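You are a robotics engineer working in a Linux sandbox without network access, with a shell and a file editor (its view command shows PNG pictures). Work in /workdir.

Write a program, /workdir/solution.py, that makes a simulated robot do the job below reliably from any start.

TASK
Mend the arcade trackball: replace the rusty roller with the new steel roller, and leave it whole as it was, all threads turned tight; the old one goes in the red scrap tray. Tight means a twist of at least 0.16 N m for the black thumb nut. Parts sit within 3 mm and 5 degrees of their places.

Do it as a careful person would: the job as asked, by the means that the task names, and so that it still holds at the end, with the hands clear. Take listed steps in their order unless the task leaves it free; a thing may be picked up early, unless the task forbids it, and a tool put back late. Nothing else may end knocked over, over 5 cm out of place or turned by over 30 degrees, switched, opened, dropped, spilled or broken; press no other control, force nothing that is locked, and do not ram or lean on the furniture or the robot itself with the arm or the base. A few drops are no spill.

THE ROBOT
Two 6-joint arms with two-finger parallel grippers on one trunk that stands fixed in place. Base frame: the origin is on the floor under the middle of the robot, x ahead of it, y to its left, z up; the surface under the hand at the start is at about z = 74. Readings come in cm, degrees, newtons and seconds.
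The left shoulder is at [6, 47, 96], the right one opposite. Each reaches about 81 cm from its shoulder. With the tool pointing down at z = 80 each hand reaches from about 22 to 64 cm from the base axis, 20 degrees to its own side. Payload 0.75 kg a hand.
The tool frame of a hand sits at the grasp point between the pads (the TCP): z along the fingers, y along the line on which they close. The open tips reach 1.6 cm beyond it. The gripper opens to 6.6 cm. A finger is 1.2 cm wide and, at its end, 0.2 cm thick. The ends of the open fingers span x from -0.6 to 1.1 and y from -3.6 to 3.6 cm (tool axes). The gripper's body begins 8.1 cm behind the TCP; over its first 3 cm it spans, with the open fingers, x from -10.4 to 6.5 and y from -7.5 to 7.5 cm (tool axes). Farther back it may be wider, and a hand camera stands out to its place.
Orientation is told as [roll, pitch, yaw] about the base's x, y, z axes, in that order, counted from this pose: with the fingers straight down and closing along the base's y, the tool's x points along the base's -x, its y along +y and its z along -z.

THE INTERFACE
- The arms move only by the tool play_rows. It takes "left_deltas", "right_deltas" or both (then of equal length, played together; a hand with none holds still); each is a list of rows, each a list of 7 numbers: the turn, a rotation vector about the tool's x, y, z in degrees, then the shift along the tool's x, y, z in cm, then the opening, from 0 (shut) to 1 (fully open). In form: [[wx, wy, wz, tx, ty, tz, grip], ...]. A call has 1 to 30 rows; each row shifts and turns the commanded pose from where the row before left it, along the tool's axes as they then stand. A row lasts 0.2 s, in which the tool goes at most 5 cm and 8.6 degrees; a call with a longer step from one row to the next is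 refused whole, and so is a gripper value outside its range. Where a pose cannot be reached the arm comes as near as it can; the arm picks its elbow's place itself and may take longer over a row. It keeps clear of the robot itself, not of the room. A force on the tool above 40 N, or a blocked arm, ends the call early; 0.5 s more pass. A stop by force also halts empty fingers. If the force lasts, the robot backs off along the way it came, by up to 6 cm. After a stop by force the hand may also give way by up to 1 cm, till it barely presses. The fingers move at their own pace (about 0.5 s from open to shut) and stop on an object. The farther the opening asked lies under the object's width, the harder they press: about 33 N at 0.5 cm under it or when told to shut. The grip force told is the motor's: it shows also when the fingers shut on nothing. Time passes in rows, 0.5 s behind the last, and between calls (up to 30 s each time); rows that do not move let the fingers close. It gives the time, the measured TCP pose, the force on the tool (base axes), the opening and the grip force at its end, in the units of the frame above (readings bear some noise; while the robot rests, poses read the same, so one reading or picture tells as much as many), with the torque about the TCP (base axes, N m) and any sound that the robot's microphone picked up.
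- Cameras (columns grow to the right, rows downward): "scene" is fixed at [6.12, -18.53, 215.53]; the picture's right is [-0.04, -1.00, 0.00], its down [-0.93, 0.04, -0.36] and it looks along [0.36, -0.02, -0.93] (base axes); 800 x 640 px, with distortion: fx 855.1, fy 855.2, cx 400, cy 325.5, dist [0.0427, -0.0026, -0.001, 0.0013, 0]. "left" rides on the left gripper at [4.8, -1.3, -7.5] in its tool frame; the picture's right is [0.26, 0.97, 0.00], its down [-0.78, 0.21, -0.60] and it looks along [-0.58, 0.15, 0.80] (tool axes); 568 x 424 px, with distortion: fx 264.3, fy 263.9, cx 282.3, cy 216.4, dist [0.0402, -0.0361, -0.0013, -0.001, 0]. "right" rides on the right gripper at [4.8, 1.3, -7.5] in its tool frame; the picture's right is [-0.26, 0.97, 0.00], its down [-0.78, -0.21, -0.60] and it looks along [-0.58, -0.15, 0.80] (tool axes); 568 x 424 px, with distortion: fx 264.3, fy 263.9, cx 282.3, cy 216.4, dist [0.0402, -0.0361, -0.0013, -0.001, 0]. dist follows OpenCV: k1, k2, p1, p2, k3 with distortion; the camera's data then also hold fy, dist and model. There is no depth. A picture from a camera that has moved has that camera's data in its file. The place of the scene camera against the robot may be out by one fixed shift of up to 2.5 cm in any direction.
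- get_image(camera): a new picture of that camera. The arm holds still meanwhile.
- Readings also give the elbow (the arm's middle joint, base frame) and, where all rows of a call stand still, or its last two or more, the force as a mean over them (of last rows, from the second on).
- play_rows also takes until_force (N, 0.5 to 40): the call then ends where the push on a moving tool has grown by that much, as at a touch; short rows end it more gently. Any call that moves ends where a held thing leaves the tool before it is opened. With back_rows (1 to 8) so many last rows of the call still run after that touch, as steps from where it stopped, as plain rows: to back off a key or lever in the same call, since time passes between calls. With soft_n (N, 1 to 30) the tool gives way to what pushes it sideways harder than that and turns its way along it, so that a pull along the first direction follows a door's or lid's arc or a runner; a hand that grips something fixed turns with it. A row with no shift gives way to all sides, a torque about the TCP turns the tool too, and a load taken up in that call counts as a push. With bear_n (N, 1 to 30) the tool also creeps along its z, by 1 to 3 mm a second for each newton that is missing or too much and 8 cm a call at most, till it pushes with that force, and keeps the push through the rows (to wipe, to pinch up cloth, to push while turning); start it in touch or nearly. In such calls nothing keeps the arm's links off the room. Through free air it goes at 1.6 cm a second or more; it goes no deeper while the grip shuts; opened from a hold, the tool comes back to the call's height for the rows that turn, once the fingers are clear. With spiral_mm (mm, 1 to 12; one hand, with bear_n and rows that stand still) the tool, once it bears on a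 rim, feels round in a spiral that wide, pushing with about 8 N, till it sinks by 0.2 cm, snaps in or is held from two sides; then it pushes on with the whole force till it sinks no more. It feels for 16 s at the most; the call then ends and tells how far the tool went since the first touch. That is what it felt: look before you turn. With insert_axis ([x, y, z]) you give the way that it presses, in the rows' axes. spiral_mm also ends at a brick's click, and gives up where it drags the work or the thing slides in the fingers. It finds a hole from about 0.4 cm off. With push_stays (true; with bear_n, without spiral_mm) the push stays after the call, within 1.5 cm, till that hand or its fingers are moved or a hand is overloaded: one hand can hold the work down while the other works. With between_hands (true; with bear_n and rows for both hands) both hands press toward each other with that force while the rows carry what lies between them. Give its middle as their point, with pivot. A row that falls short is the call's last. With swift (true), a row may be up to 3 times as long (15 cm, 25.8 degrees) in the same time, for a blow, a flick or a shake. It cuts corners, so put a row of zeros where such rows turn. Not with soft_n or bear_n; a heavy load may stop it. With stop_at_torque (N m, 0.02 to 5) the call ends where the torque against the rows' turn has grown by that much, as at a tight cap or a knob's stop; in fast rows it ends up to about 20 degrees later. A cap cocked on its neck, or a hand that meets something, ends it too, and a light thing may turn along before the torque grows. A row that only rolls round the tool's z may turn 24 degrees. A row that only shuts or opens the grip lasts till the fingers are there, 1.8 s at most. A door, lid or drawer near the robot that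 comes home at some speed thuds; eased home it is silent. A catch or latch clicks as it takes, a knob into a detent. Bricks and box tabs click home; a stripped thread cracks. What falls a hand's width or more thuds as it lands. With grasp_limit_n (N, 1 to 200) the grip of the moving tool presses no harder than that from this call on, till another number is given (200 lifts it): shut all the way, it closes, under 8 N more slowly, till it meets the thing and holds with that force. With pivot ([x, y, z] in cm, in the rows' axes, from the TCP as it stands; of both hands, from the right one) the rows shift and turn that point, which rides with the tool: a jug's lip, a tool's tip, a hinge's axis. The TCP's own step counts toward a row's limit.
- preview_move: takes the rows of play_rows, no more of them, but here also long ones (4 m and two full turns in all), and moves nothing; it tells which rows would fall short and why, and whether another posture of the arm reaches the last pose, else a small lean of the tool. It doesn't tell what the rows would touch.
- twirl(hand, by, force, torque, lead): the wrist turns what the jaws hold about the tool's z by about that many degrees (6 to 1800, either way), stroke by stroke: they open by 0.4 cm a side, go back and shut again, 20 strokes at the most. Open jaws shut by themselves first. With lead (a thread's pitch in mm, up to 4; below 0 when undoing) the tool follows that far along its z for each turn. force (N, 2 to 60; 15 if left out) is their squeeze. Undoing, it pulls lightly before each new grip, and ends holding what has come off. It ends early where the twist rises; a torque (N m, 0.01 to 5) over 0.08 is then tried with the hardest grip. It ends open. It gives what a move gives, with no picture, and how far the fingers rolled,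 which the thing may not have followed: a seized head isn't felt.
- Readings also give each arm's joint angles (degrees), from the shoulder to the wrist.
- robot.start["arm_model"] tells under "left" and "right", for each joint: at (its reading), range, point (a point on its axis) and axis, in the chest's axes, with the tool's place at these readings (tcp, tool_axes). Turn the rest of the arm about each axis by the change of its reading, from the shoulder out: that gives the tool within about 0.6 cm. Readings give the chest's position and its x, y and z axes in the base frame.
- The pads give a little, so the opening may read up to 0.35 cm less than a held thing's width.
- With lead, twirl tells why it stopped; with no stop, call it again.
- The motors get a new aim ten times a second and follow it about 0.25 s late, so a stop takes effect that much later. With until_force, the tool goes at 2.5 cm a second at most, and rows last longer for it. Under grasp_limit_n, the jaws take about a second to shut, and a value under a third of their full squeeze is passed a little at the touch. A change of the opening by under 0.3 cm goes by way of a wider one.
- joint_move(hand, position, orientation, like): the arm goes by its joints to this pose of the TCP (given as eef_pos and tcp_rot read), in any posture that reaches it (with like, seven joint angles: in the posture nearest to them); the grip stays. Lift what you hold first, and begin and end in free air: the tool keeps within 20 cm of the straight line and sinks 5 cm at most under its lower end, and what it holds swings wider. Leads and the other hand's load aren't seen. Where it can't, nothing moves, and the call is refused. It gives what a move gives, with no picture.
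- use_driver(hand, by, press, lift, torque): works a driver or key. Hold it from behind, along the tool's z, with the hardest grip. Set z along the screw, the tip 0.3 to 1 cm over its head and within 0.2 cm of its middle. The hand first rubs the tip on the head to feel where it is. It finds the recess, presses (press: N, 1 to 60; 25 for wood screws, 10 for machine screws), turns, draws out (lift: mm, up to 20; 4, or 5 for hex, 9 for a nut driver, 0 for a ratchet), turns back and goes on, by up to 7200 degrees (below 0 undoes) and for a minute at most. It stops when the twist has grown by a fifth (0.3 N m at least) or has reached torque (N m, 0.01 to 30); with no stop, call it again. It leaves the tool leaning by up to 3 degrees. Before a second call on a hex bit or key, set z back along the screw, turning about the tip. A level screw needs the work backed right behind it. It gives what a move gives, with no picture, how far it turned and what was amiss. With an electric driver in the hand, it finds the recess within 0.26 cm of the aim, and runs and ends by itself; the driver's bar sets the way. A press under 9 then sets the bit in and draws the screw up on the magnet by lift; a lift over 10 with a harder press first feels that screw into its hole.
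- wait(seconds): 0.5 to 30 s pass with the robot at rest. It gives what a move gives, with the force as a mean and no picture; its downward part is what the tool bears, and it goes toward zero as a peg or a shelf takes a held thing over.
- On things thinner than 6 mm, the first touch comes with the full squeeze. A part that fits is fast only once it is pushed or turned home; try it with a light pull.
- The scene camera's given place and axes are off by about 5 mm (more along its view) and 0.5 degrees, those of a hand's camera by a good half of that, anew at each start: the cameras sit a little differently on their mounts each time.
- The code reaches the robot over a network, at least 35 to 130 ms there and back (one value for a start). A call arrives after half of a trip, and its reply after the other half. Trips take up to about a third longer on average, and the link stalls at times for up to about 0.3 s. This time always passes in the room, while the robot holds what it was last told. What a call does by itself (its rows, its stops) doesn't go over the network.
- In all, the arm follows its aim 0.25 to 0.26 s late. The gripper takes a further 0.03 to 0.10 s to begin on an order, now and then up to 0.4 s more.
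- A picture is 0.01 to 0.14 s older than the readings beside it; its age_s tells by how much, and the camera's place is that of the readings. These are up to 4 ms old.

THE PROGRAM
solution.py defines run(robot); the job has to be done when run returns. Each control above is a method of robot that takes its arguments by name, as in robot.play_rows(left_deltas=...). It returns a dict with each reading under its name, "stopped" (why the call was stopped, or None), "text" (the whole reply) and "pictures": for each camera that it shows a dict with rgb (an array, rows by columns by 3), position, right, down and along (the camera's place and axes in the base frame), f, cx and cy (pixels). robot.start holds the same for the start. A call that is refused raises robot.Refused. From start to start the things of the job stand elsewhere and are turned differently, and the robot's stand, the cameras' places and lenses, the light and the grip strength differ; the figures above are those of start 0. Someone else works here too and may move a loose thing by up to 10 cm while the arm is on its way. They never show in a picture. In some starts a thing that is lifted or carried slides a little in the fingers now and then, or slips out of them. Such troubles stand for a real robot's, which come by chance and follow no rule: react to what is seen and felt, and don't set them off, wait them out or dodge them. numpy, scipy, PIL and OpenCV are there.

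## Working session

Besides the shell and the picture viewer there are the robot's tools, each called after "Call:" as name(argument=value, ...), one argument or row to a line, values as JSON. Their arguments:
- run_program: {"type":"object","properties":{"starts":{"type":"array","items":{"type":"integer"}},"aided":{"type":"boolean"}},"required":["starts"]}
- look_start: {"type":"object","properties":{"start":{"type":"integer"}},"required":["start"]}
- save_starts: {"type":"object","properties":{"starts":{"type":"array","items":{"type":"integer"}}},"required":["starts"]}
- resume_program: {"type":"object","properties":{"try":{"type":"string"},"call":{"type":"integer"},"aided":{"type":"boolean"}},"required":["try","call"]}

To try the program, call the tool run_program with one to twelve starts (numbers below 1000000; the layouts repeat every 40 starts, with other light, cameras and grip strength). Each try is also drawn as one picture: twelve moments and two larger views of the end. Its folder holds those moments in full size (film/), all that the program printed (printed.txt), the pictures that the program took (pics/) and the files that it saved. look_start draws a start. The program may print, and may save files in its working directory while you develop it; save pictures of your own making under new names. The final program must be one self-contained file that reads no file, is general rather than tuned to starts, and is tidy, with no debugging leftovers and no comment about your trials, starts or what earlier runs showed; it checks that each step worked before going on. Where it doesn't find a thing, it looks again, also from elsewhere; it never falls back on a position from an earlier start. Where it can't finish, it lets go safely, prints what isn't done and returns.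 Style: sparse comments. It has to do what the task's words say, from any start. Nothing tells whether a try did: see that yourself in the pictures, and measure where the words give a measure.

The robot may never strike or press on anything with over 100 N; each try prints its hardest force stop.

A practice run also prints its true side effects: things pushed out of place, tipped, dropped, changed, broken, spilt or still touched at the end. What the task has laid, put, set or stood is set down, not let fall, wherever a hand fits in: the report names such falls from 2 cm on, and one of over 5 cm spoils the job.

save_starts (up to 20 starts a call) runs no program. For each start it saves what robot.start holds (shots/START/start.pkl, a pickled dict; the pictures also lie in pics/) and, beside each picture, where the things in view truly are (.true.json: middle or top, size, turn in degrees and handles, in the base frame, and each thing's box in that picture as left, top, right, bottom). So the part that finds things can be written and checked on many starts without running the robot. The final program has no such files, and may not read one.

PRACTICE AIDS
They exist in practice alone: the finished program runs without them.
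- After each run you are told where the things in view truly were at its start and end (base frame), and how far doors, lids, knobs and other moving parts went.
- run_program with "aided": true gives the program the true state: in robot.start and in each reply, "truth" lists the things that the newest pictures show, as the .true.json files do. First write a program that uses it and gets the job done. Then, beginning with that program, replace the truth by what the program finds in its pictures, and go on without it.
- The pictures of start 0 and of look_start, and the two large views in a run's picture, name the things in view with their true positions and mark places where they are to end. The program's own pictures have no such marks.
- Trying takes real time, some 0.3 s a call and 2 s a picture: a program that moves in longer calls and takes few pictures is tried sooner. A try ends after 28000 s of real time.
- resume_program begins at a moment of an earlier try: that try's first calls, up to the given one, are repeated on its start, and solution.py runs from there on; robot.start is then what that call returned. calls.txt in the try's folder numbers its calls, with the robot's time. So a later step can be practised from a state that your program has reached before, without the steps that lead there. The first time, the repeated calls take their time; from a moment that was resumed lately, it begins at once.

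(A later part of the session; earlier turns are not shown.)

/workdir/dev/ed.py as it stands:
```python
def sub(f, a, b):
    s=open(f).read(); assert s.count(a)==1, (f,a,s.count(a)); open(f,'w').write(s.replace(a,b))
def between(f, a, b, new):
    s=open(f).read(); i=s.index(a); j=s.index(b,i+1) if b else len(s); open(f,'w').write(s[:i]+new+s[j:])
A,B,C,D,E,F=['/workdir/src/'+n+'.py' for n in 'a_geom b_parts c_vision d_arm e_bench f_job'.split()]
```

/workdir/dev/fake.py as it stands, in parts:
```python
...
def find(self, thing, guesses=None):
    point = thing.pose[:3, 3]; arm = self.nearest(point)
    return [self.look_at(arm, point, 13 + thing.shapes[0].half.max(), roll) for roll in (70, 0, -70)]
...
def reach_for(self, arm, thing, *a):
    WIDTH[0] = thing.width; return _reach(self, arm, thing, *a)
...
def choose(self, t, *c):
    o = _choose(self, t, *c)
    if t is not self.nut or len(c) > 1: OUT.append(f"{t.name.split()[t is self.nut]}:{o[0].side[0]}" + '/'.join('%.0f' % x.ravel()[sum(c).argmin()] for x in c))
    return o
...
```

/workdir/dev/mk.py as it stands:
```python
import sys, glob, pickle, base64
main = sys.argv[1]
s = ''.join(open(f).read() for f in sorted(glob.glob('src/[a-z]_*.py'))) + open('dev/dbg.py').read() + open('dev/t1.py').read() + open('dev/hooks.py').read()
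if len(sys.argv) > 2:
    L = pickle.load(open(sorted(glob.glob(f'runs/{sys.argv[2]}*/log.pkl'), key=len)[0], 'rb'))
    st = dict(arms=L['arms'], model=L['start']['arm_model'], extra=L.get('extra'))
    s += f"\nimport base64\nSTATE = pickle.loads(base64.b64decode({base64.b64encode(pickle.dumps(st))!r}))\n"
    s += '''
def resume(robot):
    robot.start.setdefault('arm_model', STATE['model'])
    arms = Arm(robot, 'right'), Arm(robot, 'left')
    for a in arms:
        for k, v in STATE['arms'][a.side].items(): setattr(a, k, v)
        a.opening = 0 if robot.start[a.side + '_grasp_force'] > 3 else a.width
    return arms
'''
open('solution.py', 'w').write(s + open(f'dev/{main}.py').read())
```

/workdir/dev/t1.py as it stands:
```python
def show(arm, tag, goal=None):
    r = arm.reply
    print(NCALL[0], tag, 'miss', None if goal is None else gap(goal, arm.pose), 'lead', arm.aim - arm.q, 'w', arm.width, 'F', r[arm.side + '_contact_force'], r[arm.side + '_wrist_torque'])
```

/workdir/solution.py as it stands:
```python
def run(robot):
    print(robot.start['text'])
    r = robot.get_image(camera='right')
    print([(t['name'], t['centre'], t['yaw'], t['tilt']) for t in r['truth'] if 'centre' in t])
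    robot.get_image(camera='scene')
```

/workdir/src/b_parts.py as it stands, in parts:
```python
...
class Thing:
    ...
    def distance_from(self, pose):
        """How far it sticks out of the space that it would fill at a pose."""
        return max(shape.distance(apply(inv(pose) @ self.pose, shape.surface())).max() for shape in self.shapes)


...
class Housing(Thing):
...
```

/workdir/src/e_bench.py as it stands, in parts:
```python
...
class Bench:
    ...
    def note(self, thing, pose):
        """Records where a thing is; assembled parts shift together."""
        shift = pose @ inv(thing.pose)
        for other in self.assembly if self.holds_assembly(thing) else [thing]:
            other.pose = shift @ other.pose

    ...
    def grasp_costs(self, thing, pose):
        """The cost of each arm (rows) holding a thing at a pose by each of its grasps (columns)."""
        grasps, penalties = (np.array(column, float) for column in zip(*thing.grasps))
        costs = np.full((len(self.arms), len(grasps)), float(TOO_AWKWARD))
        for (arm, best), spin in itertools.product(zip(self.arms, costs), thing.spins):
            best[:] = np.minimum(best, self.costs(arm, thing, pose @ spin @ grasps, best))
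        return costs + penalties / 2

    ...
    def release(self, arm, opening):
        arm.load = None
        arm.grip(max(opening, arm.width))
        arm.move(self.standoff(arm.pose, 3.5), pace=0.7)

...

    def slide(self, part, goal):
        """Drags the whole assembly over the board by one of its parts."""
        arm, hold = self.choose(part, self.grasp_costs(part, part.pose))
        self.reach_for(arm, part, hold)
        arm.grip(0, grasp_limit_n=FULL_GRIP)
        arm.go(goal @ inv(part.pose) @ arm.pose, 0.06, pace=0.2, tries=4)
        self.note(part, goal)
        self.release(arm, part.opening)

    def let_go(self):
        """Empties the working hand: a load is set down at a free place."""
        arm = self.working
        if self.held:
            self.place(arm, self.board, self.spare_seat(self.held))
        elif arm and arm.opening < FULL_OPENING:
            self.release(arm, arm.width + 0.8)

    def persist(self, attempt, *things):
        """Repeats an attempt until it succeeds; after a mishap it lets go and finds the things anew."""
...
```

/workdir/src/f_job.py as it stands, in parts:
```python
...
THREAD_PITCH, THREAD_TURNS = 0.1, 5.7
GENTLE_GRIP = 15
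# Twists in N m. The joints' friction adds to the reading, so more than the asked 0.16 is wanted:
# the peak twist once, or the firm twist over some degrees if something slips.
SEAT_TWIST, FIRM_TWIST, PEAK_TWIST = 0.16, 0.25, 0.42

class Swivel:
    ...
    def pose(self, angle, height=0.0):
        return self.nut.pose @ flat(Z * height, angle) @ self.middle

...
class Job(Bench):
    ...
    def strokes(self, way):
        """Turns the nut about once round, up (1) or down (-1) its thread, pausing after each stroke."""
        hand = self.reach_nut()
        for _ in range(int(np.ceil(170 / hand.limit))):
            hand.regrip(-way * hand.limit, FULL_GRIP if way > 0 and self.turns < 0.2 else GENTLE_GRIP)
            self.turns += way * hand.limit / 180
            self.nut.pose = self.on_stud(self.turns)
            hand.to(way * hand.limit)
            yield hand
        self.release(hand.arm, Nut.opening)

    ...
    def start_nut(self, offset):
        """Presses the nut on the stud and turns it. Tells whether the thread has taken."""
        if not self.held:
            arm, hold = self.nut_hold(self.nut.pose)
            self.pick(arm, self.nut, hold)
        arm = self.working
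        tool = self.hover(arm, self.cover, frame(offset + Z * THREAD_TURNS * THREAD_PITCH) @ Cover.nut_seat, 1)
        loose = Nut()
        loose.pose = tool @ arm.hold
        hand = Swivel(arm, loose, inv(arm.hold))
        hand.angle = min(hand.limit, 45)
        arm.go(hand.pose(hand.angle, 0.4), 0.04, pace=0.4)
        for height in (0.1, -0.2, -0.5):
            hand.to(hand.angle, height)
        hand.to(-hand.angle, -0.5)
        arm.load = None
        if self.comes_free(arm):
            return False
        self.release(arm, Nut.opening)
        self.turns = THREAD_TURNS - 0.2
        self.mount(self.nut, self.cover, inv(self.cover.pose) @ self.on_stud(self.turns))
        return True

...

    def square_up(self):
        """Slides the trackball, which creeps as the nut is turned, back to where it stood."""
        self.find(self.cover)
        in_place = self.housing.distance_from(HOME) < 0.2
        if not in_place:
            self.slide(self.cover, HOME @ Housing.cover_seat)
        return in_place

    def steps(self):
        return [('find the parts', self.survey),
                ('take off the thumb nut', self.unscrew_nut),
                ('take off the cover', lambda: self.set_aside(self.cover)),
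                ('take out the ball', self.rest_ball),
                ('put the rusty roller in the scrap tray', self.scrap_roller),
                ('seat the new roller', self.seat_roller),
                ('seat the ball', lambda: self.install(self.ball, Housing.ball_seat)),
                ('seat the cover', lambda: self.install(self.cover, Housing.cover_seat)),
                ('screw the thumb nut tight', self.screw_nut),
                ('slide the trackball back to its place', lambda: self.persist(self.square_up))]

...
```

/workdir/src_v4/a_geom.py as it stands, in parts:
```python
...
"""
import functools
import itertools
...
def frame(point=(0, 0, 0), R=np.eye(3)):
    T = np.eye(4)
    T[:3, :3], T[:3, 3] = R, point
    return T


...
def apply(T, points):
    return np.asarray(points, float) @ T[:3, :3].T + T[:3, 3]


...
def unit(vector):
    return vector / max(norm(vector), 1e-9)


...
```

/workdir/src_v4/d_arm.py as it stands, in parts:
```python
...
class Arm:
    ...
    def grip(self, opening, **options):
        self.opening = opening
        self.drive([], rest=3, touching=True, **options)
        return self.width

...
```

Call:
resume_program(
  try="045_start138",
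  call=822,
  aided=true,
)

```text
start 138: the program ran to its end; ended at 1284 s after 2 calls; force stops 0; side effects: tb nut is still touched; picture: runs/046_start138/film.png
truly, at the start (base frame, cm): new steel roller middle [39.1, -23.7, 75.5], turned 177.0 degrees; large yellow ball middle [46.0, -9.0, 79.6], turned -90.0 degrees; cream trackball cover middle [46.8, -9.0, 80.7], turned -90.0 degrees; black thumb nut middle [51.6, -9.0, 82.0], turned -90.0 degrees; red scrap tray top [47.5, 22.0, 75.2], turned -90.0 degrees; arcade trackball housing middle [46.9, -9.0, 78.3], turned -90.0 degrees; blue work board middle [53.5, -9.0, 75.4], turned -90.0 degrees; red scrap tray middle [47.5, 22.0, 76.0], turned -90.0 degrees
truly, at the end (base frame, cm): new steel roller middle [43.6, -10.8, 77.1], turned -90.0 degrees; large yellow ball middle [46.0, -9.0, 79.6], turned -91.0 degrees; cream trackball cover middle [46.9, -9.0, 80.7], turned -90.0 degrees; black thumb nut middle [51.6, -9.1, 82.8], turned 158.0 degrees; rusty roller middle [47.5, 21.6, 76.1], turned -90.0 degrees; red scrap tray top [47.5, 22.0, 75.2], turned -90.0 degrees; arcade trackball housing middle [46.9, -9.0, 78.3], turned -90.0 degrees; blue work board middle [53.5, -9.0, 75.4], turned -90.0 degrees; keypad leaflet middle [83.9, -4.0, 87.3], turned -90.0 degrees; red trackball ball middle [43.7, 41.1, 76.4], turned 1.0 degrees; red scrap tray middle [47.5, 22.0, 76.0], turned -90.0 degrees; small white dish middle [43.7, 41.1, 75.0], turned 1.0 degrees
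time: 1284.3
left_eef_pos: [26.62, 39.98, 103.4]
left_tcp_rot: [-1.3, -4.2, 2.7]
left_contact_force: [-0.1, 0.5, -0.2]
left_wrist_torque: [0.0, 0.0, 0.0]
left_width: 6.59
left_grasp_force: 0.0
left_joint angles: [19.1, -29.7, 0.0, 122.9, -0.3, 82.4, 21.7]
left_elbow: [-3.21, 50.21, 125.0]
right_eef_pos: [51.83, -9.81, 84.05]
right_tcp_rot: [3.4, -5.8, 86.1]
right_contact_force: [2.8, 1.0, 1.3]
right_wrist_torque: [-0.05, 0.06, -0.02]
right_width: 2.39
right_grasp_force: 33.1
right_joint angles: [36.8, 58.5, 0.0, 36.7, 6.7, 83.7, -50.2]
right_elbow: [28.98, -29.81, 106.6]
right joints allow a turn about the tool's z of: [220.0, -120.0]
chest position: [-0.02, -0.01, 95.99]
chest axes: [[1.0, 0.0, 0.0], [0.0, 1.0, 0.0], [0.0, 0.0, 1.0]]
[('new steel roller', [43.6, -10.8, 77.1], -90.0, 8), ('large yellow ball', [46.0, -9.0, 79.6], -91.0, 3), ('cream trackball cover', [46.9, -9.0, 80.7], -90.0, 0), ('black thumb nut', [51.6, -9.1, 82.9], 158.0, 0), ('arcade trackball housing', [46.9, -9.0, 78.3], -90.0, 0), ('blue work board', [53.5, -9.0, 75.4], -90.0, 0), ('keypad leaflet', [83.9, -4.0, 87.3], -90.0, 0), ('red trackball ball', [43.7, 41.1, 76.4], 1.0, 0), ('red scrap tray', [47.5, 22.0, 76.0], -90.0, 0), ('small white dish', [43.7, 41.1, 75.0], 1.0, 0)]
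```

Call:
resume_program(
  try="045_start138",
  call=823,
  aided=true,
)

```text
start 138: the program ran to its end; ended at 1285 s after 2 calls; force stops 1, the hardest at 40 N; side effects: tb nut is still touched; picture: runs/047_start138/film.png
truly, at the start (base frame, cm): new steel roller middle [39.1, -23.7, 75.5], turned 177.0 degrees; large yellow ball middle [46.0, -9.0, 79.6], turned -90.0 degrees; cream trackball cover middle [46.8, -9.0, 80.7], turned -90.0 degrees; black thumb nut middle [51.6, -9.0, 82.0], turned -90.0 degrees; red scrap tray top [47.5, 22.0, 75.2], turned -90.0 degrees; arcade trackball housing middle [46.9, -9.0, 78.3], turned -90.0 degrees; blue work board middle [53.5, -9.0, 75.4], turned -90.0 degrees; red scrap tray middle [47.5, 22.0, 76.0], turned -90.0 degrees
truly, at the end (base frame, cm): large yellow ball middle [46.0, -9.0, 79.6], turned -91.0 degrees; cream trackball cover middle [46.9, -9.1, 80.7], turned -90.0 degrees; black thumb nut middle [51.6, -9.0, 82.7], turned 156.0 degrees; rusty roller middle [47.5, 21.6, 76.1], turned -90.0 degrees; red scrap tray top [47.5, 22.0, 75.2], turned -90.0 degrees; arcade trackball housing middle [46.9, -9.0, 78.3], turned -90.0 degrees; blue work board middle [53.5, -9.0, 75.4], turned -90.0 degrees; keypad leaflet middle [83.9, -4.0, 87.3], turned -90.0 degrees; red trackball ball middle [43.7, 41.1, 76.4], turned 1.0 degrees; red scrap tray middle [47.5, 22.0, 76.0], turned -90.0 degrees; small white dish middle [43.7, 41.1, 75.0], turned 1.0 degrees
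time: 1285.0
left_eef_pos: [26.62, 39.98, 103.4]
left_tcp_rot: [-1.3, -4.2, 2.7]
left_contact_force: [-0.1, 0.5, -0.2]
left_wrist_torque: [0.0, 0.0, 0.0]
left_width: 6.59
left_grasp_force: 0.0
left_joint angles: [19.1, -29.7, 0.0, 122.9, -0.3, 82.4, 21.7]
left_elbow: [-3.21, 50.21, 125.0]
right_eef_pos: [51.86, -9.85, 83.81]
right_tcp_rot: [3.2, -5.6, 86.2]
right_contact_force: [-6.0, -5.9, -0.7]
right_wrist_torque: [0.03, -0.11, -0.04]
right_width: 2.38
right_grasp_force: 33.1
right_joint angles: [36.9, 58.6, 0.0, 36.9, 6.3, 83.4, -50.1]
right_elbow: [28.98, -29.81, 106.5]
right joints allow a turn about the tool's z of: [220.0, -120.0]
chest position: [-0.02, -0.01, 95.99]
chest axes: [[1.0, 0.0, 0.0], [0.0, 1.0, 0.0], [0.0, 0.0, 1.0]]
stops so far: 1, the hardest at 40 N
stopped in row 1 (right hand): the force on the tool passed its limit at 40 N (the readings are from after the stop); the commanded pose is now the measured one
[('large yellow ball', [46.0, -9.0, 79.6], -91.0, 3), ('cream trackball cover', [46.9, -9.1, 80.7], -90.0, 0), ('black thumb nut', [51.6, -9.0, 82.7], 156.0, 0), ('rusty roller', [47.5, 21.6, 76.1], -90.0, 23), ('arcade trackball housing', [46.9, -9.0, 78.3], -90.0, 0), ('blue work board', [53.5, -9.0, 75.4], -90.0, 0), ('keypad leaflet', [83.9, -4.0, 87.3], -90.0, 0), ('red trackball ball', [43.7, 41.1, 76.4], 1.0, 0), ('red scrap tray', [47.5, 22.0, 76.0], -90.0, 0), ('small white dish', [43.7, 41.1, 75.0], 1.0, 0)]
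```

```bash
cd /workdir && cat > /tmp/e.py <<'E'
exec(open('/workdir/dev/ed.py').read())
sub(A, "import functools", "import contextlib\nimport functools")
between(F, "        arm.go(hand.pose(hand.angle, 0.4)", "        arm.load = None\n        if self.comes_free", '''        # A jerk of the thread may stop the arm; the pull tells either way whether it has taken.
        with contextlib.suppress(Mishap):
            arm.go(hand.pose(hand.angle, 0.4), 0.04, pace=0.4)
            for height in (0.1, -0.2, -0.5):
                hand.to(hand.angle, height)
            hand.to(-hand.angle, -0.5)
''')
sub(F, "            hand.to(way * hand.limit)\n", "            hand.to(way * hand.limit, 0 if way > 0 else -BEARING_DOWN)\n")
sub(F, "GENTLE_GRIP = 15\n", "GENTLE_GRIP = 15\n# The hand leads the sinking nut by this much, so that it holds the trackball down.\nBEARING_DOWN = 0.3\n")
between(E, "    def slide(self, part, goal):", "    def let_go", '''    def slide(self, part, goal):
        """Drags the whole assembly over the board, by the grasp on a part that has the farthest to go."""
        ways = np.array([norm(apply(goal @ tool, PINCH) - apply(part.pose @ tool, PINCH)) for tool, _ in part.grasps])
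        costs = self.grasp_costs(part, part.pose)
        arm, hold = self.choose(part, costs + 60 * (ways < ways.max() - 0.01))
        grasp = self.reach_for(arm, part, hold)
        give = 0.15 * unit(apply(goal @ grasp, PINCH) - apply(part.pose @ grasp, PINCH))
        arm.grip(0, grasp_limit_n=FULL_GRIP)
        arm.go(frame(give) @ goal @ inv(part.pose) @ arm.pose, 0.06, pace=0.2, tries=4)
        self.release(arm, part.opening)
        self.note(part, goal)
        self.find(part)

''')
between(F, "    def square_up(self):", "    def steps", '''    def square_up(self):
        """Slides the trackball back to where it stood, if it has crept."""
        for _ in range(4):
            if self.housing.distance_from(HOME) > 0.3:
                self.slide(self.cover, HOME @ Housing.cover_seat)
        return self.housing.distance_from(HOME) < 2

''')
sub(F, "lambda: self.persist(self.square_up))]", "lambda: self.persist(self.square_up, self.cover))]")
E
python3 /tmp/e.py && OMP_NUM_THREADS=1 python3 dev/fake.py 1 25 27 29 30 31 32 34 36 && python3 dev/mk.py m20
```

```text
25 (-5,-26,0.9,y87) @3,-11 @9,-30 cover:r7/2 ball:r9/9 @-12,3 rusty:r1/7 rusty:l4/3 new:r24/2 ball:r9/9 cover:r2/7 nut:r28/28 (9, 1, 4) 2737
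27 (-1,-23,0.9,y-156) @5,-11 @10,-30 cover:r1/0 ball:r4/4 @-11,4 rusty:r1/7 rusty:l4/3 new:r1/8 ball:r4/4 cover:r0/1 nut:r20/20 (10, 1, 4) 2800
29 (-4,-26,0.9,y-177) @6,-11 @9,-30 cover:r1/0 ball:r0/0 @-11,5 rusty:r1/7 rusty:l4/3 new:r6/1 ball:r0/0 cover:r0/1 nut:r14/13 (8, 1, 4) 2892
30 (13,-8,0.9,y109) @6,-11 @9,-30 cover:r1/0 ball:r0/0 @-12,10 rusty:r1/6 rusty:l4/3 new:r16/2 ball:r0/0 cover:r0/1 nut:r7/7 (8, 1, 5) 2909
31 (11,-12,0.9,y162) @3,-11 @9,-30 cover:r1/0 @11,-12 new:r8/8 ball:r0/0 @-16,15 rusty:r1/6 rusty:l4/3 new:r10/9 ball:r0/0 cover:r0/1 nut:r9/9 (9, 1, 3) 2933
32 (-5,-23,0.7,y-167) @5,-11 @9,-30 cover:r1/0 ball:r9/4 @-11,3 rusty:r1/6 rusty:l4/3 new:r7/2 ball:r4/9 cover:r0/1 nut:r22/21 (10, 1, 4) 2699
34 (7,-22,0.9,y-175) @5,-11 @-17,0 cover:r1/1 @7,-25 new:r3/3 ball:r7/4 @-17,13 rusty:r22/14 rusty:l4/3 new:r6/1 ball:r4/7 cover:r1/1 nut:r21/21 (9, 1, 4) 2802
36 (11,7,0.9,y-108) @9,-10 @9,-30 cover:r1/0 ball:r0/0 @-11,9 rusty:r1/6 rusty:l4/3 housing:r1 @-12,9 new:r55/47 new:r7/23 ball:r0/0 cover:r0/1 nut:r0/0 cover:r1 (5, 1, 5) 3156
```

```bash
cd /workdir && cat > /tmp/e.py <<'E'
exec(open('/workdir/dev/ed.py').read())
sub(E, "        self.release(arm, part.opening)\n        self.note(part, goal)\n", "        self.note(part, goal)\n        self.release(arm, part.opening)\n")
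E
python3 /tmp/e.py && python3 dev/mk.py m20
```

```text
(no output)
```

Call:
run_program(
  starts=[145,147,149,150,151,152,154,156],
  aided=true,
)

```text
start 145: the program ran to its end; ended at 2258 s after 1491 calls; force stops 0; side effects: none; picture: runs/048_start145/film.png
truly, at the start (base frame, cm): new steel roller middle [40.6, -29.7, 75.7], turned 87.0 degrees; large yellow ball middle [46.0, -4.0, 79.6], turned -90.0 degrees; cream trackball cover middle [46.8, -4.0, 80.7], turned -90.0 degrees; black thumb nut middle [51.6, -4.0, 82.0], turned -90.0 degrees; red scrap tray top [47.5, 27.0, 75.2], turned -90.0 degrees; arcade trackball housing middle [46.9, -4.0, 78.3], turned -90.0 degrees; blue work board middle [53.5, -4.0, 75.4], turned -90.0 degrees; red scrap tray middle [47.5, 27.0, 76.0], turned -90.0 degrees
truly, at the end (base frame, cm): large yellow ball middle [46.0, -3.7, 79.6], turned -88.0 degrees; cream trackball cover middle [46.9, -3.8, 80.7], turned -89.0 degrees; black thumb nut middle [51.7, -3.7, 82.0], turned -38.0 degrees; rusty roller middle [47.5, 26.7, 76.1], turned -90.0 degrees; red scrap tray top [47.5, 27.0, 75.2], turned -90.0 degrees; red trackball ball middle [48.9, 47.6, 76.4], turned 21.0 degrees; small white dish middle [48.9, 47.6, 75.0], turned 21.0 degrees; red scrap tray middle [47.5, 27.0, 76.0], turned -90.0 degrees
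4   choose cover left ['27'] ['27']
1428     track cover 0.98 0.98 err[-0.04 -0.03 -0.01] y0 t0/0
1438     track cover 0.93 0.93 err[-0.06 -0.   -0.01] y0 t0/0
1459   inspect cover 0.90 0.90 0.90 0.90 (array([-0.07,  0.21,  6.5 ]), 'err[-0.02  0.02 -0.01] y0 t0/0')
1459   slid cover housing now [ 1.   -0.05  0.29] nut[ 0.05  0.12 -0.01] y-38 t0 cover[ 1.   -0.05  0.19]
1459   choose cover left ['24'] ['24']
1463     track cover 0.93 0.93 err[-0.01  0.02 -0.01] y0 t0/0
1471     track cover 0.94 0.94 err[-0.02 -0.01 -0.01] y0 t0/0
1490   inspect cover 0.81 0.81 0.81 0.81 (array([0.02, 0.2 , 6.5 ]), 'err[-0.03  0.01 -0.01] y-0 t0/0')
1490   slid cover housing now [1.   0.05 0.19] nut[ 0.05  0.02 -0.01] y-38 t0 cover[1.   0.05 0.19]
1490 t 1677 sim 2252
Done: slide the trackball back to its place
                                                                                                                                                                                                                                                                                                                                                                                                                                                                                                                                                                                                                                                                                                                                                                                                                                                                                                                                                                                                                                                                                                                                                                                                                                                                                                                                                                                                                                                                                                                                                            

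END housing [1.   0.05 0.19] new roller [ 0.   -0.08  0.06 -0.  ] ball [-0.05  0.11 -0.  ] cover [0.   0.   0.   0.01] thumb nut [0.05 0.02 0.  ]
calls 1491 pics 187 real 1679 cpu 71 sim 2257.5

start 147: the program ran to its end; ended at 2033 s after 1326 calls; force stops 0; side effects: none; picture: runs/048_start147/film.png
truly, at the start (base frame, cm): new steel roller middle [44.5, -27.4, 75.7], turned -156.0 degrees; large yellow ball middle [46.0, -4.0, 79.6], turned -90.0 degrees; cream trackball cover middle [46.8, -4.0, 80.7], turned -90.0 degrees; black thumb nut middle [51.6, -4.0, 82.0], turned -90.0 degrees; red scrap tray top [47.5, 27.0, 75.2], turned -90.0 degrees; arcade trackball housing middle [46.9, -4.0, 78.3], turned -90.0 degrees; blue work board middle [53.5, -4.0, 75.4], turned -90.0 degrees; red scrap tray middle [47.5, 27.0, 76.0], turned -90.0 degrees
truly, at the end (base frame, cm): large yellow ball middle [46.1, -4.0, 79.6], turned -89.0 degrees; cream trackball cover middle [46.9, -4.1, 80.7], turned -90.0 degrees; black thumb nut middle [51.7, -4.0, 82.0], turned -47.0 degrees; rusty roller middle [47.5, 26.6, 76.1], turned -92.0 degrees; red scrap tray top [47.5, 27.0, 75.2], turned -90.0 degrees; red trackball ball middle [48.6, 49.8, 76.4], turned 22.0 degrees; red scrap tray middle [47.5, 27.0, 76.0], turned -90.0 degrees; small white dish middle [48.6, 49.8, 75.0], turned 22.0 degrees
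'1']
1265     track cover 0.90 0.90 err[ 0.06  0.01 -0.01] y-0 t0/0
1274     track cover 0.97 0.96 err[ 0.03  0.02 -0.01] y0 t0/0
1294   inspect cover 0.85 0.85 0.85 0.84 0.19 0.17 (array([-0.12, -0.14,  6.5 ]), 'err[ 0.03 -0.05 -0.01] y-0 t0/0')
1294   slid cover housing now [-1.   -0.05 -0.09] nut[ 0.05 -0.02 -0.01] y-48 t0 cover[-1.   -0.15 -0.09]
1294   choose cover right ['1'] ['1']
1297     track cover 0.98 0.98 err[ 0.02 -0.05 -0.01] y-0 t0/0
1305     track cover 0.93 0.93 err[ 0.01 -0.05 -0.01] y-0 t0/0
1325   inspect cover 0.88 0.87 0.88 0.87 (array([ 0.06, -0.13,  6.5 ]), 'err[ 0.01 -0.03 -0.01] y0 t0/0')
1325   slid cover housing now [ 0.    0.15 -0.1 ] nut[ 0.05  0.1  -0.01] y-47 t0 cover[ 0.    0.05 -0.1 ]
1325 t 1433 sim 2028
Done: slide the trackball back to its place
                                                                                                                                                                                                                                                                                                                                                                                                                                                                                                                                                                                                                                                                                                                                                                                                                                                                                                                                                                                                                                                                                                                                                                                                                                                                                                                                                                                                                                                                                                                                                            

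END housing [ 0.    0.15 -0.1 ] new roller [ 0.   -0.05 -0.   -0.  ] ball [-0.05  0.1  -0.  ] cover [ 0.   -0.1   0.    0.01] thumb nut [-0.05  0.1   0.  ]
calls 1326 pics 170 real 1436 cpu 67 sim 2033.4

start 149: the program ran to its end; ended at 2584 s after 1595 calls; force stops 0; side effects: none; picture: runs/048_start149/film.png
truly, at the start (base frame, cm): new steel roller middle [42.1, -30.3, 75.7], turned -177.0 degrees; large yellow ball middle [46.0, -4.0, 79.6], turned -90.0 degrees; cream trackball cover middle [46.8, -4.0, 80.7], turned -90.0 degrees; black thumb nut middle [51.6, -4.0, 82.0], turned -90.0 degrees; red scrap tray top [47.5, 27.0, 75.2], turned -90.0 degrees; arcade trackball housing middle [46.9, -4.0, 78.3], turned -90.0 degrees; blue work board middle [53.5, -4.0, 75.4], turned -90.0 degrees; red scrap tray middle [47.5, 27.0, 76.0], turned -90.0 degrees
truly, at the end (base frame, cm): large yellow ball middle [46.1, -4.2, 79.6], turned -91.0 degrees; cream trackball cover middle [47.0, -4.2, 80.7], turned -90.0 degrees; black thumb nut middle [51.8, -4.1, 82.0], turned -122.0 degrees; rusty roller middle [47.6, 26.7, 76.1], turned -89.0 degrees; red scrap tray top [47.5, 27.0, 75.2], turned -90.0 degrees; red scrap tray middle [47.5, 27.0, 76.0], turned -90.0 degrees
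4 -0.01] y0 t0/0
1546     track cover 0.92 0.92 err[ 0.02 -0.02 -0.01] y0 t0/0
1564   inspect cover 0.85 0.28 0.85 0.85 (array([-0.05, -0.35,  6.5 ]), 'err[-0.   -0.07 -0.01] y1 t0/0')
1564   slid cover housing now [ 0.   -0.05 -0.3 ] nut[ 0.05  0.08 -0.01] y-123 t0 cover[-1.   -0.05 -0.29]
1564   choose cover right ['1'] ['1']
1567     track cover 0.88 0.87 err[-0.   -0.04 -0.01] y1 t0/0
1575     track cover 0.91 0.92 err[-0.02 -0.04 -0.01] y0 t0/0
1594   inspect cover 0.85 0.85 0.85 0.85 (array([ 0.13, -0.25,  6.5 ]), 'err[-0.02 -0.05 -0.01] y0 t0/0')
1594   slid cover housing now [ 1.    0.15 -0.21] nut[ 0.05  0.1  -0.01] y-122 t0 cover[ 0.    0.15 -0.2 ]
1594 t 1784 sim 2579
Done: slide the trackball back to its place
                                                                                                                                                                                                                                                                                                                                                                                                                                                                                                                                                                                                                                                                                                                                                                                                                                                                                                                                                                                                                                                                                                                                                                                                                                                                                                                                                                                                                                                                                                                                                            
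[938] Trying again, because the cover slipped out of the fingers.
END housing [ 1.    0.15 -0.21] new roller [ 0.   -0.08  0.06 -0.  ] ball [-0.05  0.01 -0.  ] cover [-1.   -0.    0.01  0.01] thumb nut [0.05 0.02 0.  ]
calls 1595 pics 217 real 1786 cpu 80 sim 2584.4

start 150: the program ran to its end; ended at 1781 s after 1111 calls; force stops 0; side effects: none; picture: runs/048_start150/film.png
truly, at the start (base frame, cm): new steel roller middle [59.1, -16.4, 75.7], turned 109.0 degrees; large yellow ball middle [46.0, -9.0, 79.6], turned -90.0 degrees; cream trackball cover middle [46.9, -9.0, 80.7], turned -90.0 degrees; black thumb nut middle [51.6, -9.0, 82.0], turned -90.0 degrees; red scrap tray top [47.5, 22.0, 75.2], turned -90.0 degrees; arcade trackball housing middle [46.9, -9.0, 78.3], turned -90.0 degrees; red scrap tray middle [47.5, 22.0, 76.0], turned -90.0 degrees; blue work board middle [53.5, -9.0, 75.4], turned -90.0 degrees; red trackball ball middle [46.7, 44.5, 76.4], turned 15.0 degrees
truly, at the end (base frame, cm): new steel roller middle [43.6, -10.9, 77.1], turned -91.0 degrees; steel roller middle [48.0, -6.5, 77.1], turned -1.0 degrees; large yellow ball middle [46.1, -9.0, 79.6], turned -92.0 degrees; cream trackball cover middle [47.0, -9.1, 80.7], turned -90.0 degrees; black thumb nut middle [51.7, -9.1, 82.0], turned -53.0 degrees; rusty roller middle [47.5, 21.6, 76.1], turned -89.0 degrees; red scrap tray top [47.5, 22.0, 75.2], turned -90.0 degrees; small white dish middle [46.7, 44.5, 75.0], turned 15.0 degrees; red scrap tray middle [47.5, 22.0, 76.0], turned -90.0 degrees
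-0.49 Fz 6.9 nut[-0.05  0.   -0.01] y-42 t0 cover[ 0.    0.15 -0.1 ]
1040     track cover 0.95 0.95 err[-0.02 -0.02 -0.01] y0 t0/0
1046     track cover 0.88 0.86 err[ 0.   -0.02 -0.01] y-0 t0/0
1065   twist 19 26 22 27 17 32 33 28 33 39 35 37 turns -0.49 Fz 6.7 nut[-0.05  0.   -0.01] y-48 t0 cover[ 0.    0.15 -0.2 ]
1070     track cover 0.90 0.90 err[ 0.01  0.07 -0.01] y-0 t0/0
1077     track cover 0.92 0.92 err[-0.02  0.09 -0.01] y-0 t0/0
1099   twist 14 7 9 22 25 31 33 38 40 41 30 38 49 turns -0.49 Fz 0.2 nut[-0.05  0.   -0.01] y-53 t0 cover[ 0.    0.15 -0.2 ]
1110   inspect cover 0.81 0.82 0.82 0.82 (array([ 0.15, -0.12,  6.5 ]), 'err[-0.    0.08 -0.01] y-0 t0/0')
1110 t 1291 sim 1776
Done: screw the thumb nut tight
1110 t 1291 sim 1776
Done: slide the trackball back to its place
                                                                                                                                                                                                                                                                                                                                                                                                                                                                                                                                                                                                                                                                                                                                                                                                                                                                                                                                                                                                                                                                                                                                                                                                                                                                                                                                                                                                                                                                                                                                                            

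END housing [-1.    0.15 -0.19] new roller [-0.   -0.02 -0.06 -0.  ] ball [-0.05  0.09 -0.  ] cover [ 1.   -0.   -0.01  0.01] thumb nut [-0.05  0.08  0.  ]
calls 1111 pics 157 real 1293 cpu 62 sim 1780.8

start 151: the program ran to its end; ended at 1989 s after 1292 calls; force stops 0; side effects: none; picture: runs/048_start151/film.png
truly, at the start (base frame, cm): new steel roller middle [61.7, -25.7, 75.7], turned 162.0 degrees; large yellow ball middle [51.0, -14.0, 79.6], turned -90.0 degrees; cream trackball cover middle [51.9, -14.0, 80.7], turned -90.0 degrees; black thumb nut middle [56.6, -14.0, 82.0], turned -90.0 degrees; red scrap tray top [52.5, 17.0, 75.2], turned -90.0 degrees; red scrap tray middle [52.5, 17.0, 76.0], turned -90.0 degrees; arcade trackball housing middle [51.9, -14.0, 78.3], turned -90.0 degrees; red trackball ball middle [51.6, 37.3, 76.4], turned 31.0 degrees; blue work board middle [58.5, -14.0, 75.4], turned -90.0 degrees; small white dish middle [51.6, 37.3, 75.0], turned 31.0 degrees
truly, at the end (base frame, cm): new steel roller middle [48.5, -15.8, 77.1], turned -91.0 degrees; steel roller middle [52.9, -11.5, 77.1], turned -1.0 degrees; large yellow ball middle [51.0, -14.0, 79.6], turned -90.0 degrees; cream trackball cover middle [51.9, -14.1, 80.7], turned -91.0 degrees; black thumb nut middle [56.7, -14.2, 82.0], turned -69.0 degrees; rusty roller middle [52.6, 16.6, 76.1], turned -89.0 degrees; red scrap tray top [52.5, 17.0, 75.2], turned -90.0 degrees; red trackball ball middle [51.6, 37.3, 76.4], turned 31.0 degrees; small white dish middle [51.6, 37.3, 75.0], turned 31.0 degrees
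ight ['8'] ['8']
1227     track cover 0.88 0.87 err[-0.01  0.13 -0.01] y-0 t0/0
1237     track cover 0.92 0.91 err[-0.01  0.14 -0.01] y-0 t0/0
1258   inspect cover 0.83 0.82 0.83 0.83 (array([ 0.04, -0.16,  6.5 ]), 'err[-0.01  0.02 -0.01] y-0 t0/0')
1258   slid cover housing now [-1.    0.05 -0.19] nut[ 0.05 -0.02 -0.01] y-69 t0 cover[-1.    0.05 -0.19]
1258   choose cover right ['8'] ['8']
1261     track cover 0.88 0.87 err[-0.05  0.03 -0.01] y-0 t0/0
1268     track cover 0.89 0.86 err[-0.05  0.04 -0.01] y-0 t0/0
1291   inspect cover 0.78 0.79 0.78 0.78 (array([ 0.05, -0.12,  6.5 ]), 'err[-0.    0.06 -0.01] y-0 t0/0')
1291   slid cover housing now [-1.    0.05 -0.19] nut[ 0.05 -0.02 -0.01] y-69 t0 cover[-1.    0.05 -0.19]
1291 t 1424 sim 1984
Done: slide the trackball back to its place
                                                                                                                                                                                                                                                                                                                                                                                                                                                                                                                                                                                                                                                                                                                                                                                                                                                                                                                                                                                                                                                                                                                                                                                                                                                                                                                                                                                                                                                                                                                                                            

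END housing [-1.    0.05 -0.19] new roller [-0.   -0.02  0.04 -0.  ] ball [-0.05  0.09 -0.  ] cover [0.   0.   0.   0.01] thumb nut [ 0.05 -0.02  0.  ]
calls 1292 pics 174 real 1426 cpu 65 sim 1989.1

start 152: the program ran to its end; ended at 1971 s after 1263 calls; force stops 0; side effects: none; picture: runs/048_start152/film.png
truly, at the start (base frame, cm): new steel roller middle [40.4, -26.8, 75.5], turned -167.0 degrees; large yellow ball middle [46.0, -4.0, 79.6], turned -90.0 degrees; cream trackball cover middle [46.8, -4.0, 80.7], turned -90.0 degrees; black thumb nut middle [51.6, -4.0, 82.0], turned -90.0 degrees; red scrap tray top [47.5, 27.0, 75.2], turned -90.0 degrees; red scrap tray middle [47.5, 27.0, 76.0], turned -90.0 degrees; arcade trackball housing middle [46.9, -4.0, 78.3], turned -90.0 degrees; blue work board middle [53.5, -4.0, 75.4], turned -90.0 degrees; red trackball ball middle [47.5, 51.8, 76.4], turned -9.0 degrees; small white dish middle [47.5, 51.8, 75.0], turned -9.0 degrees
truly, at the end (base frame, cm): new steel roller middle [43.5, -6.0, 77.1], turned -89.0 degrees; steel roller middle [47.8, -1.5, 77.1], turned 1.0 degrees; large yellow ball middle [46.0, -4.0, 79.6], turned -88.0 degrees; cream trackball cover middle [46.9, -4.0, 80.7], turned -89.0 degrees; black thumb nut middle [51.6, -4.0, 82.0], turned -39.0 degrees; rusty roller middle [47.5, 26.5, 76.1], turned -89.0 degrees; red scrap tray top [47.5, 27.0, 75.2], turned -90.0 degrees; red trackball ball middle [47.5, 51.8, 76.4], turned -9.0 degrees; red scrap tray middle [47.5, 27.0, 76.0], turned -90.0 degrees; small white dish middle [47.5, 51.8, 75.0], turned -9.0 degrees
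3 -0.01 -0.01] y0 t0/0
1205     track cover 0.87 0.87 err[-0.03  0.   -0.01] y0 t0/0
1222   twist 16 39 31 34 38 41 44 turns -0.06 Fz 4.7 nut[-0.05 -0.12 -0.01] y-41 t0 cover[-1.    0.35 -0.19]
1233   inspect cover 0.87 0.86 0.87 0.87 (array([ 0.3 , -0.21,  6.5 ]), 'err[-0.05 -0.03 -0.01] y-0 t0/0')
1233 t 1404 sim 1926
Done: screw the thumb nut tight
1233   choose cover right ['30'] ['30']
1236     track cover 0.98 0.98 err[-0.08 -0.05 -0.01] y-0 t0/0
1243     track cover 0.89 0.89 err[-0.09 -0.06 -0.01] y-0 t0/0
1262   inspect cover 0.86 0.86 0.86 0.86 (array([ 0.07, -0.03,  6.5 ]), 'err[ 0.02 -0.01 -0.01] y-0 t0/0')
1262   slid cover housing now [ 1.    0.05 -0.01] nut[-0.05 -0.08 -0.01] y-39 t0 cover[ 1.    0.05 -0.01]
1262 t 1433 sim 1965
Done: slide the trackball back to its place
                                                                                                                                                                                                                                                                                                                                                                                                                                                                                                                                                                                                                                                                                                                                                                                                                                                                                                                                                                                                                                                                                                                                                                                                                                                                                                                                                                                                                                                                                                                                                            

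END housing [ 1.    0.05 -0.01] new roller [ 0.   -0.08 -0.14 -0.  ] ball [-0.05  0.01 -0.  ] cover [0.   0.   0.   0.01] thumb nut [-0.05 -0.08  0.  ]
calls 1263 pics 160 real 1435 cpu 65 sim 1970.7

start 154: the program ran to its end; ended at 2067 s after 1360 calls; force stops 0; side effects: none; picture: runs/048_start154/film.png
truly, at the start (base frame, cm): new steel roller middle [52.8, -25.8, 75.7], turned -175.0 degrees; steel roller middle [47.8, -1.5, 77.1], turned 0.0 degrees; large yellow ball middle [46.0, -4.0, 79.6], turned -90.0 degrees; cream trackball cover middle [46.8, -4.0, 80.7], turned -90.0 degrees; black thumb nut middle [51.6, -4.0, 82.0], turned -90.0 degrees; red scrap tray top [47.5, 27.0, 75.2], turned -90.0 degrees; arcade trackball housing middle [46.9, -4.0, 78.3], turned -90.0 degrees; blue work board middle [53.5, -4.0, 75.4], turned -90.0 degrees; red scrap tray middle [47.5, 27.0, 76.0], turned -90.0 degrees
truly, at the end (base frame, cm): new steel roller middle [43.5, -5.9, 77.1], turned -88.0 degrees; steel roller middle [47.7, -1.4, 77.1], turned 2.0 degrees; large yellow ball middle [46.0, -4.0, 79.6], turned -98.0 degrees; cream trackball cover middle [46.8, -4.0, 80.7], turned -88.0 degrees; black thumb nut middle [51.6, -3.8, 82.0], turned -57.0 degrees; rusty roller middle [47.5, 26.6, 76.1], turned -90.0 degrees; red scrap tray top [47.5, 27.0, 75.2], turned -90.0 degrees; red scrap tray middle [47.5, 27.0, 76.0], turned -90.0 degrees; red trackball ball middle [50.8, 50.7, 76.4], turned -26.0 degrees; small white dish middle [50.8, 50.7, 75.0], turned -26.0 degrees
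right ['31'] ['31']
1306     track cover 0.92 0.91 err[ 0.05  0.02 -0.01] y0 t0/0
1312     track cover 0.96 0.96 err[ 0.07  0.02 -0.01] y0 t0/0
1334   inspect cover 0.89 0.89 0.89 0.89 (array([-0.05,  0.  ,  6.5 ]), 'err[-0.    0.03 -0.01] y-0 t0/0')
1334   slid cover housing now [ 2.   -0.05 -0.03] nut[ 0.05  0.03 -0.01] y-57 t0 cover[ 2.   -0.05 -0.03]
1334   choose cover right ['25'] ['25']
1338     track cover 0.90 0.91 err[-0.01  0.02 -0.01] y-0 t0/0
1342     track cover 0.96 0.96 err[ 0.01  0.03 -0.01] y-0 t0/0
1359   inspect cover 0.89 0.88 0.89 0.89 (array([-0.05,  0.01,  6.5 ]), 'err[-0.    0.04 -0.01] y-0 t0/0')
1359   slid cover housing now [ 2.   -0.05 -0.03] nut[ 0.05  0.03 -0.01] y-57 t0 cover[ 2.   -0.05 -0.03]
1359 t 1498 sim 2062
Done: slide the trackball back to its place
                                                                                                                                                                                                                                                                                                                                                                                                                                                                                                                                                                                                                                                                                                                                                                                                                                                                                                                                                                                                                                                                                                                                                                                                                                                                                                                                                                                                                                                                                                                                                            

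END housing [ 2.   -0.05 -0.03] new roller [ 0.   -0.01  0.02 -0.  ] ball [ 0.05  0.03 -0.  ] cover [0.   0.   0.   0.01] thumb nut [0.05 0.03 0.  ]
calls 1360 pics 172 real 1501 cpu 67 sim 2066.9

start 156: the program ran to its end; ended at 2106 s after 1334 calls; force stops 0; side effects: none; picture: runs/048_start156/film.png
truly, at the start (base frame, cm): new steel roller middle [57.4, -2.7, 75.7], turned -108.0 degrees; large yellow ball middle [46.0, -9.0, 79.6], turned -90.0 degrees; cream trackball cover middle [46.8, -9.0, 80.7], turned -90.0 degrees; black thumb nut middle [51.6, -9.0, 82.0], turned -90.0 degrees; red scrap tray top [47.5, 22.0, 75.2], turned -90.0 degrees; red scrap tray middle [47.5, 22.0, 76.0], turned -90.0 degrees; arcade trackball housing middle [46.9, -9.0, 78.3], turned -90.0 degrees; blue work board middle [53.5, -9.0, 75.4], turned -90.0 degrees; red trackball ball middle [46.3, 46.4, 76.4], turned -27.0 degrees
truly, at the end (base frame, cm): new steel roller middle [43.2, -10.6, 77.1], turned -89.0 degrees; steel roller middle [47.4, -6.2, 77.1], turned 1.0 degrees; large yellow ball middle [45.6, -8.8, 79.6], turned -79.0 degrees; cream trackball cover middle [46.5, -8.8, 80.7], turned -89.0 degrees; black thumb nut middle [51.3, -8.7, 82.0], turned -16.0 degrees; rusty roller middle [47.6, 21.7, 76.1], turned -90.0 degrees; red scrap tray top [47.5, 22.0, 75.2], turned -90.0 degrees; red trackball ball middle [46.3, 46.4, 76.4], turned -27.0 degrees; small white dish middle [46.3, 46.4, 75.0], turned -27.0 degrees; red scrap tray middle [47.5, 22.0, 76.0], turned -90.0 degrees
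e cover right ['1'] ['1']
1279     track cover 0.90 0.90 err[-0.05  0.01 -0.01] y0 t0/0
1284     track cover 0.98 0.98 err[-0.07 -0.   -0.01] y0 t0/0
1303   inspect cover 0.89 0.90 0.89 0.90 (array([-0.41,  0.17,  6.5 ]), 'err[ 0.04 -0.02 -0.01] y0 t0/0')
1303   slid cover housing now [ 1.   -0.35  0.19] nut[ 0.15  0.01 -0.01] y-16 t0 cover[ 1.   -0.45  0.19]
1303   choose cover right ['5'] ['5']
1307     track cover 0.83 0.82 err[ 0.09 -0.05 -0.01] y0 t0/0
1313     track cover 0.86 0.86 err[ 0.06 -0.06 -0.01] y0 t0/0
1333   inspect cover 0.94 0.95 0.95 0.95 (array([-0.39,  0.21,  6.5 ]), 'err[-0.04  0.02 -0.01] y0 t0/0')
1333   slid cover housing now [ 1.   -0.35  0.19] nut[ 0.05  0.02 -0.01] y-16 t0 cover[ 1.   -0.35  0.19]
1333 t 1439 sim 2101
Done: slide the trackball back to its place
                                                                                                                                                                                                                                                                                                                                                                                                                                                                                                                                                                                                                                                                                                                                                                                                                                                                                                                                                                                                                                                                                                                                                                                                                                                                                                                                                                                                                                                                                                                                                            

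END housing [ 1.   -0.35  0.19] new roller [ 0.    0.02  0.06 -0.  ] ball [-0.05  0.01 -0.  ] cover [0.   0.   0.   0.01] thumb nut [0.05 0.02 0.  ]
calls 1334 pics 189 real 1441 cpu 75 sim 2106.0
```

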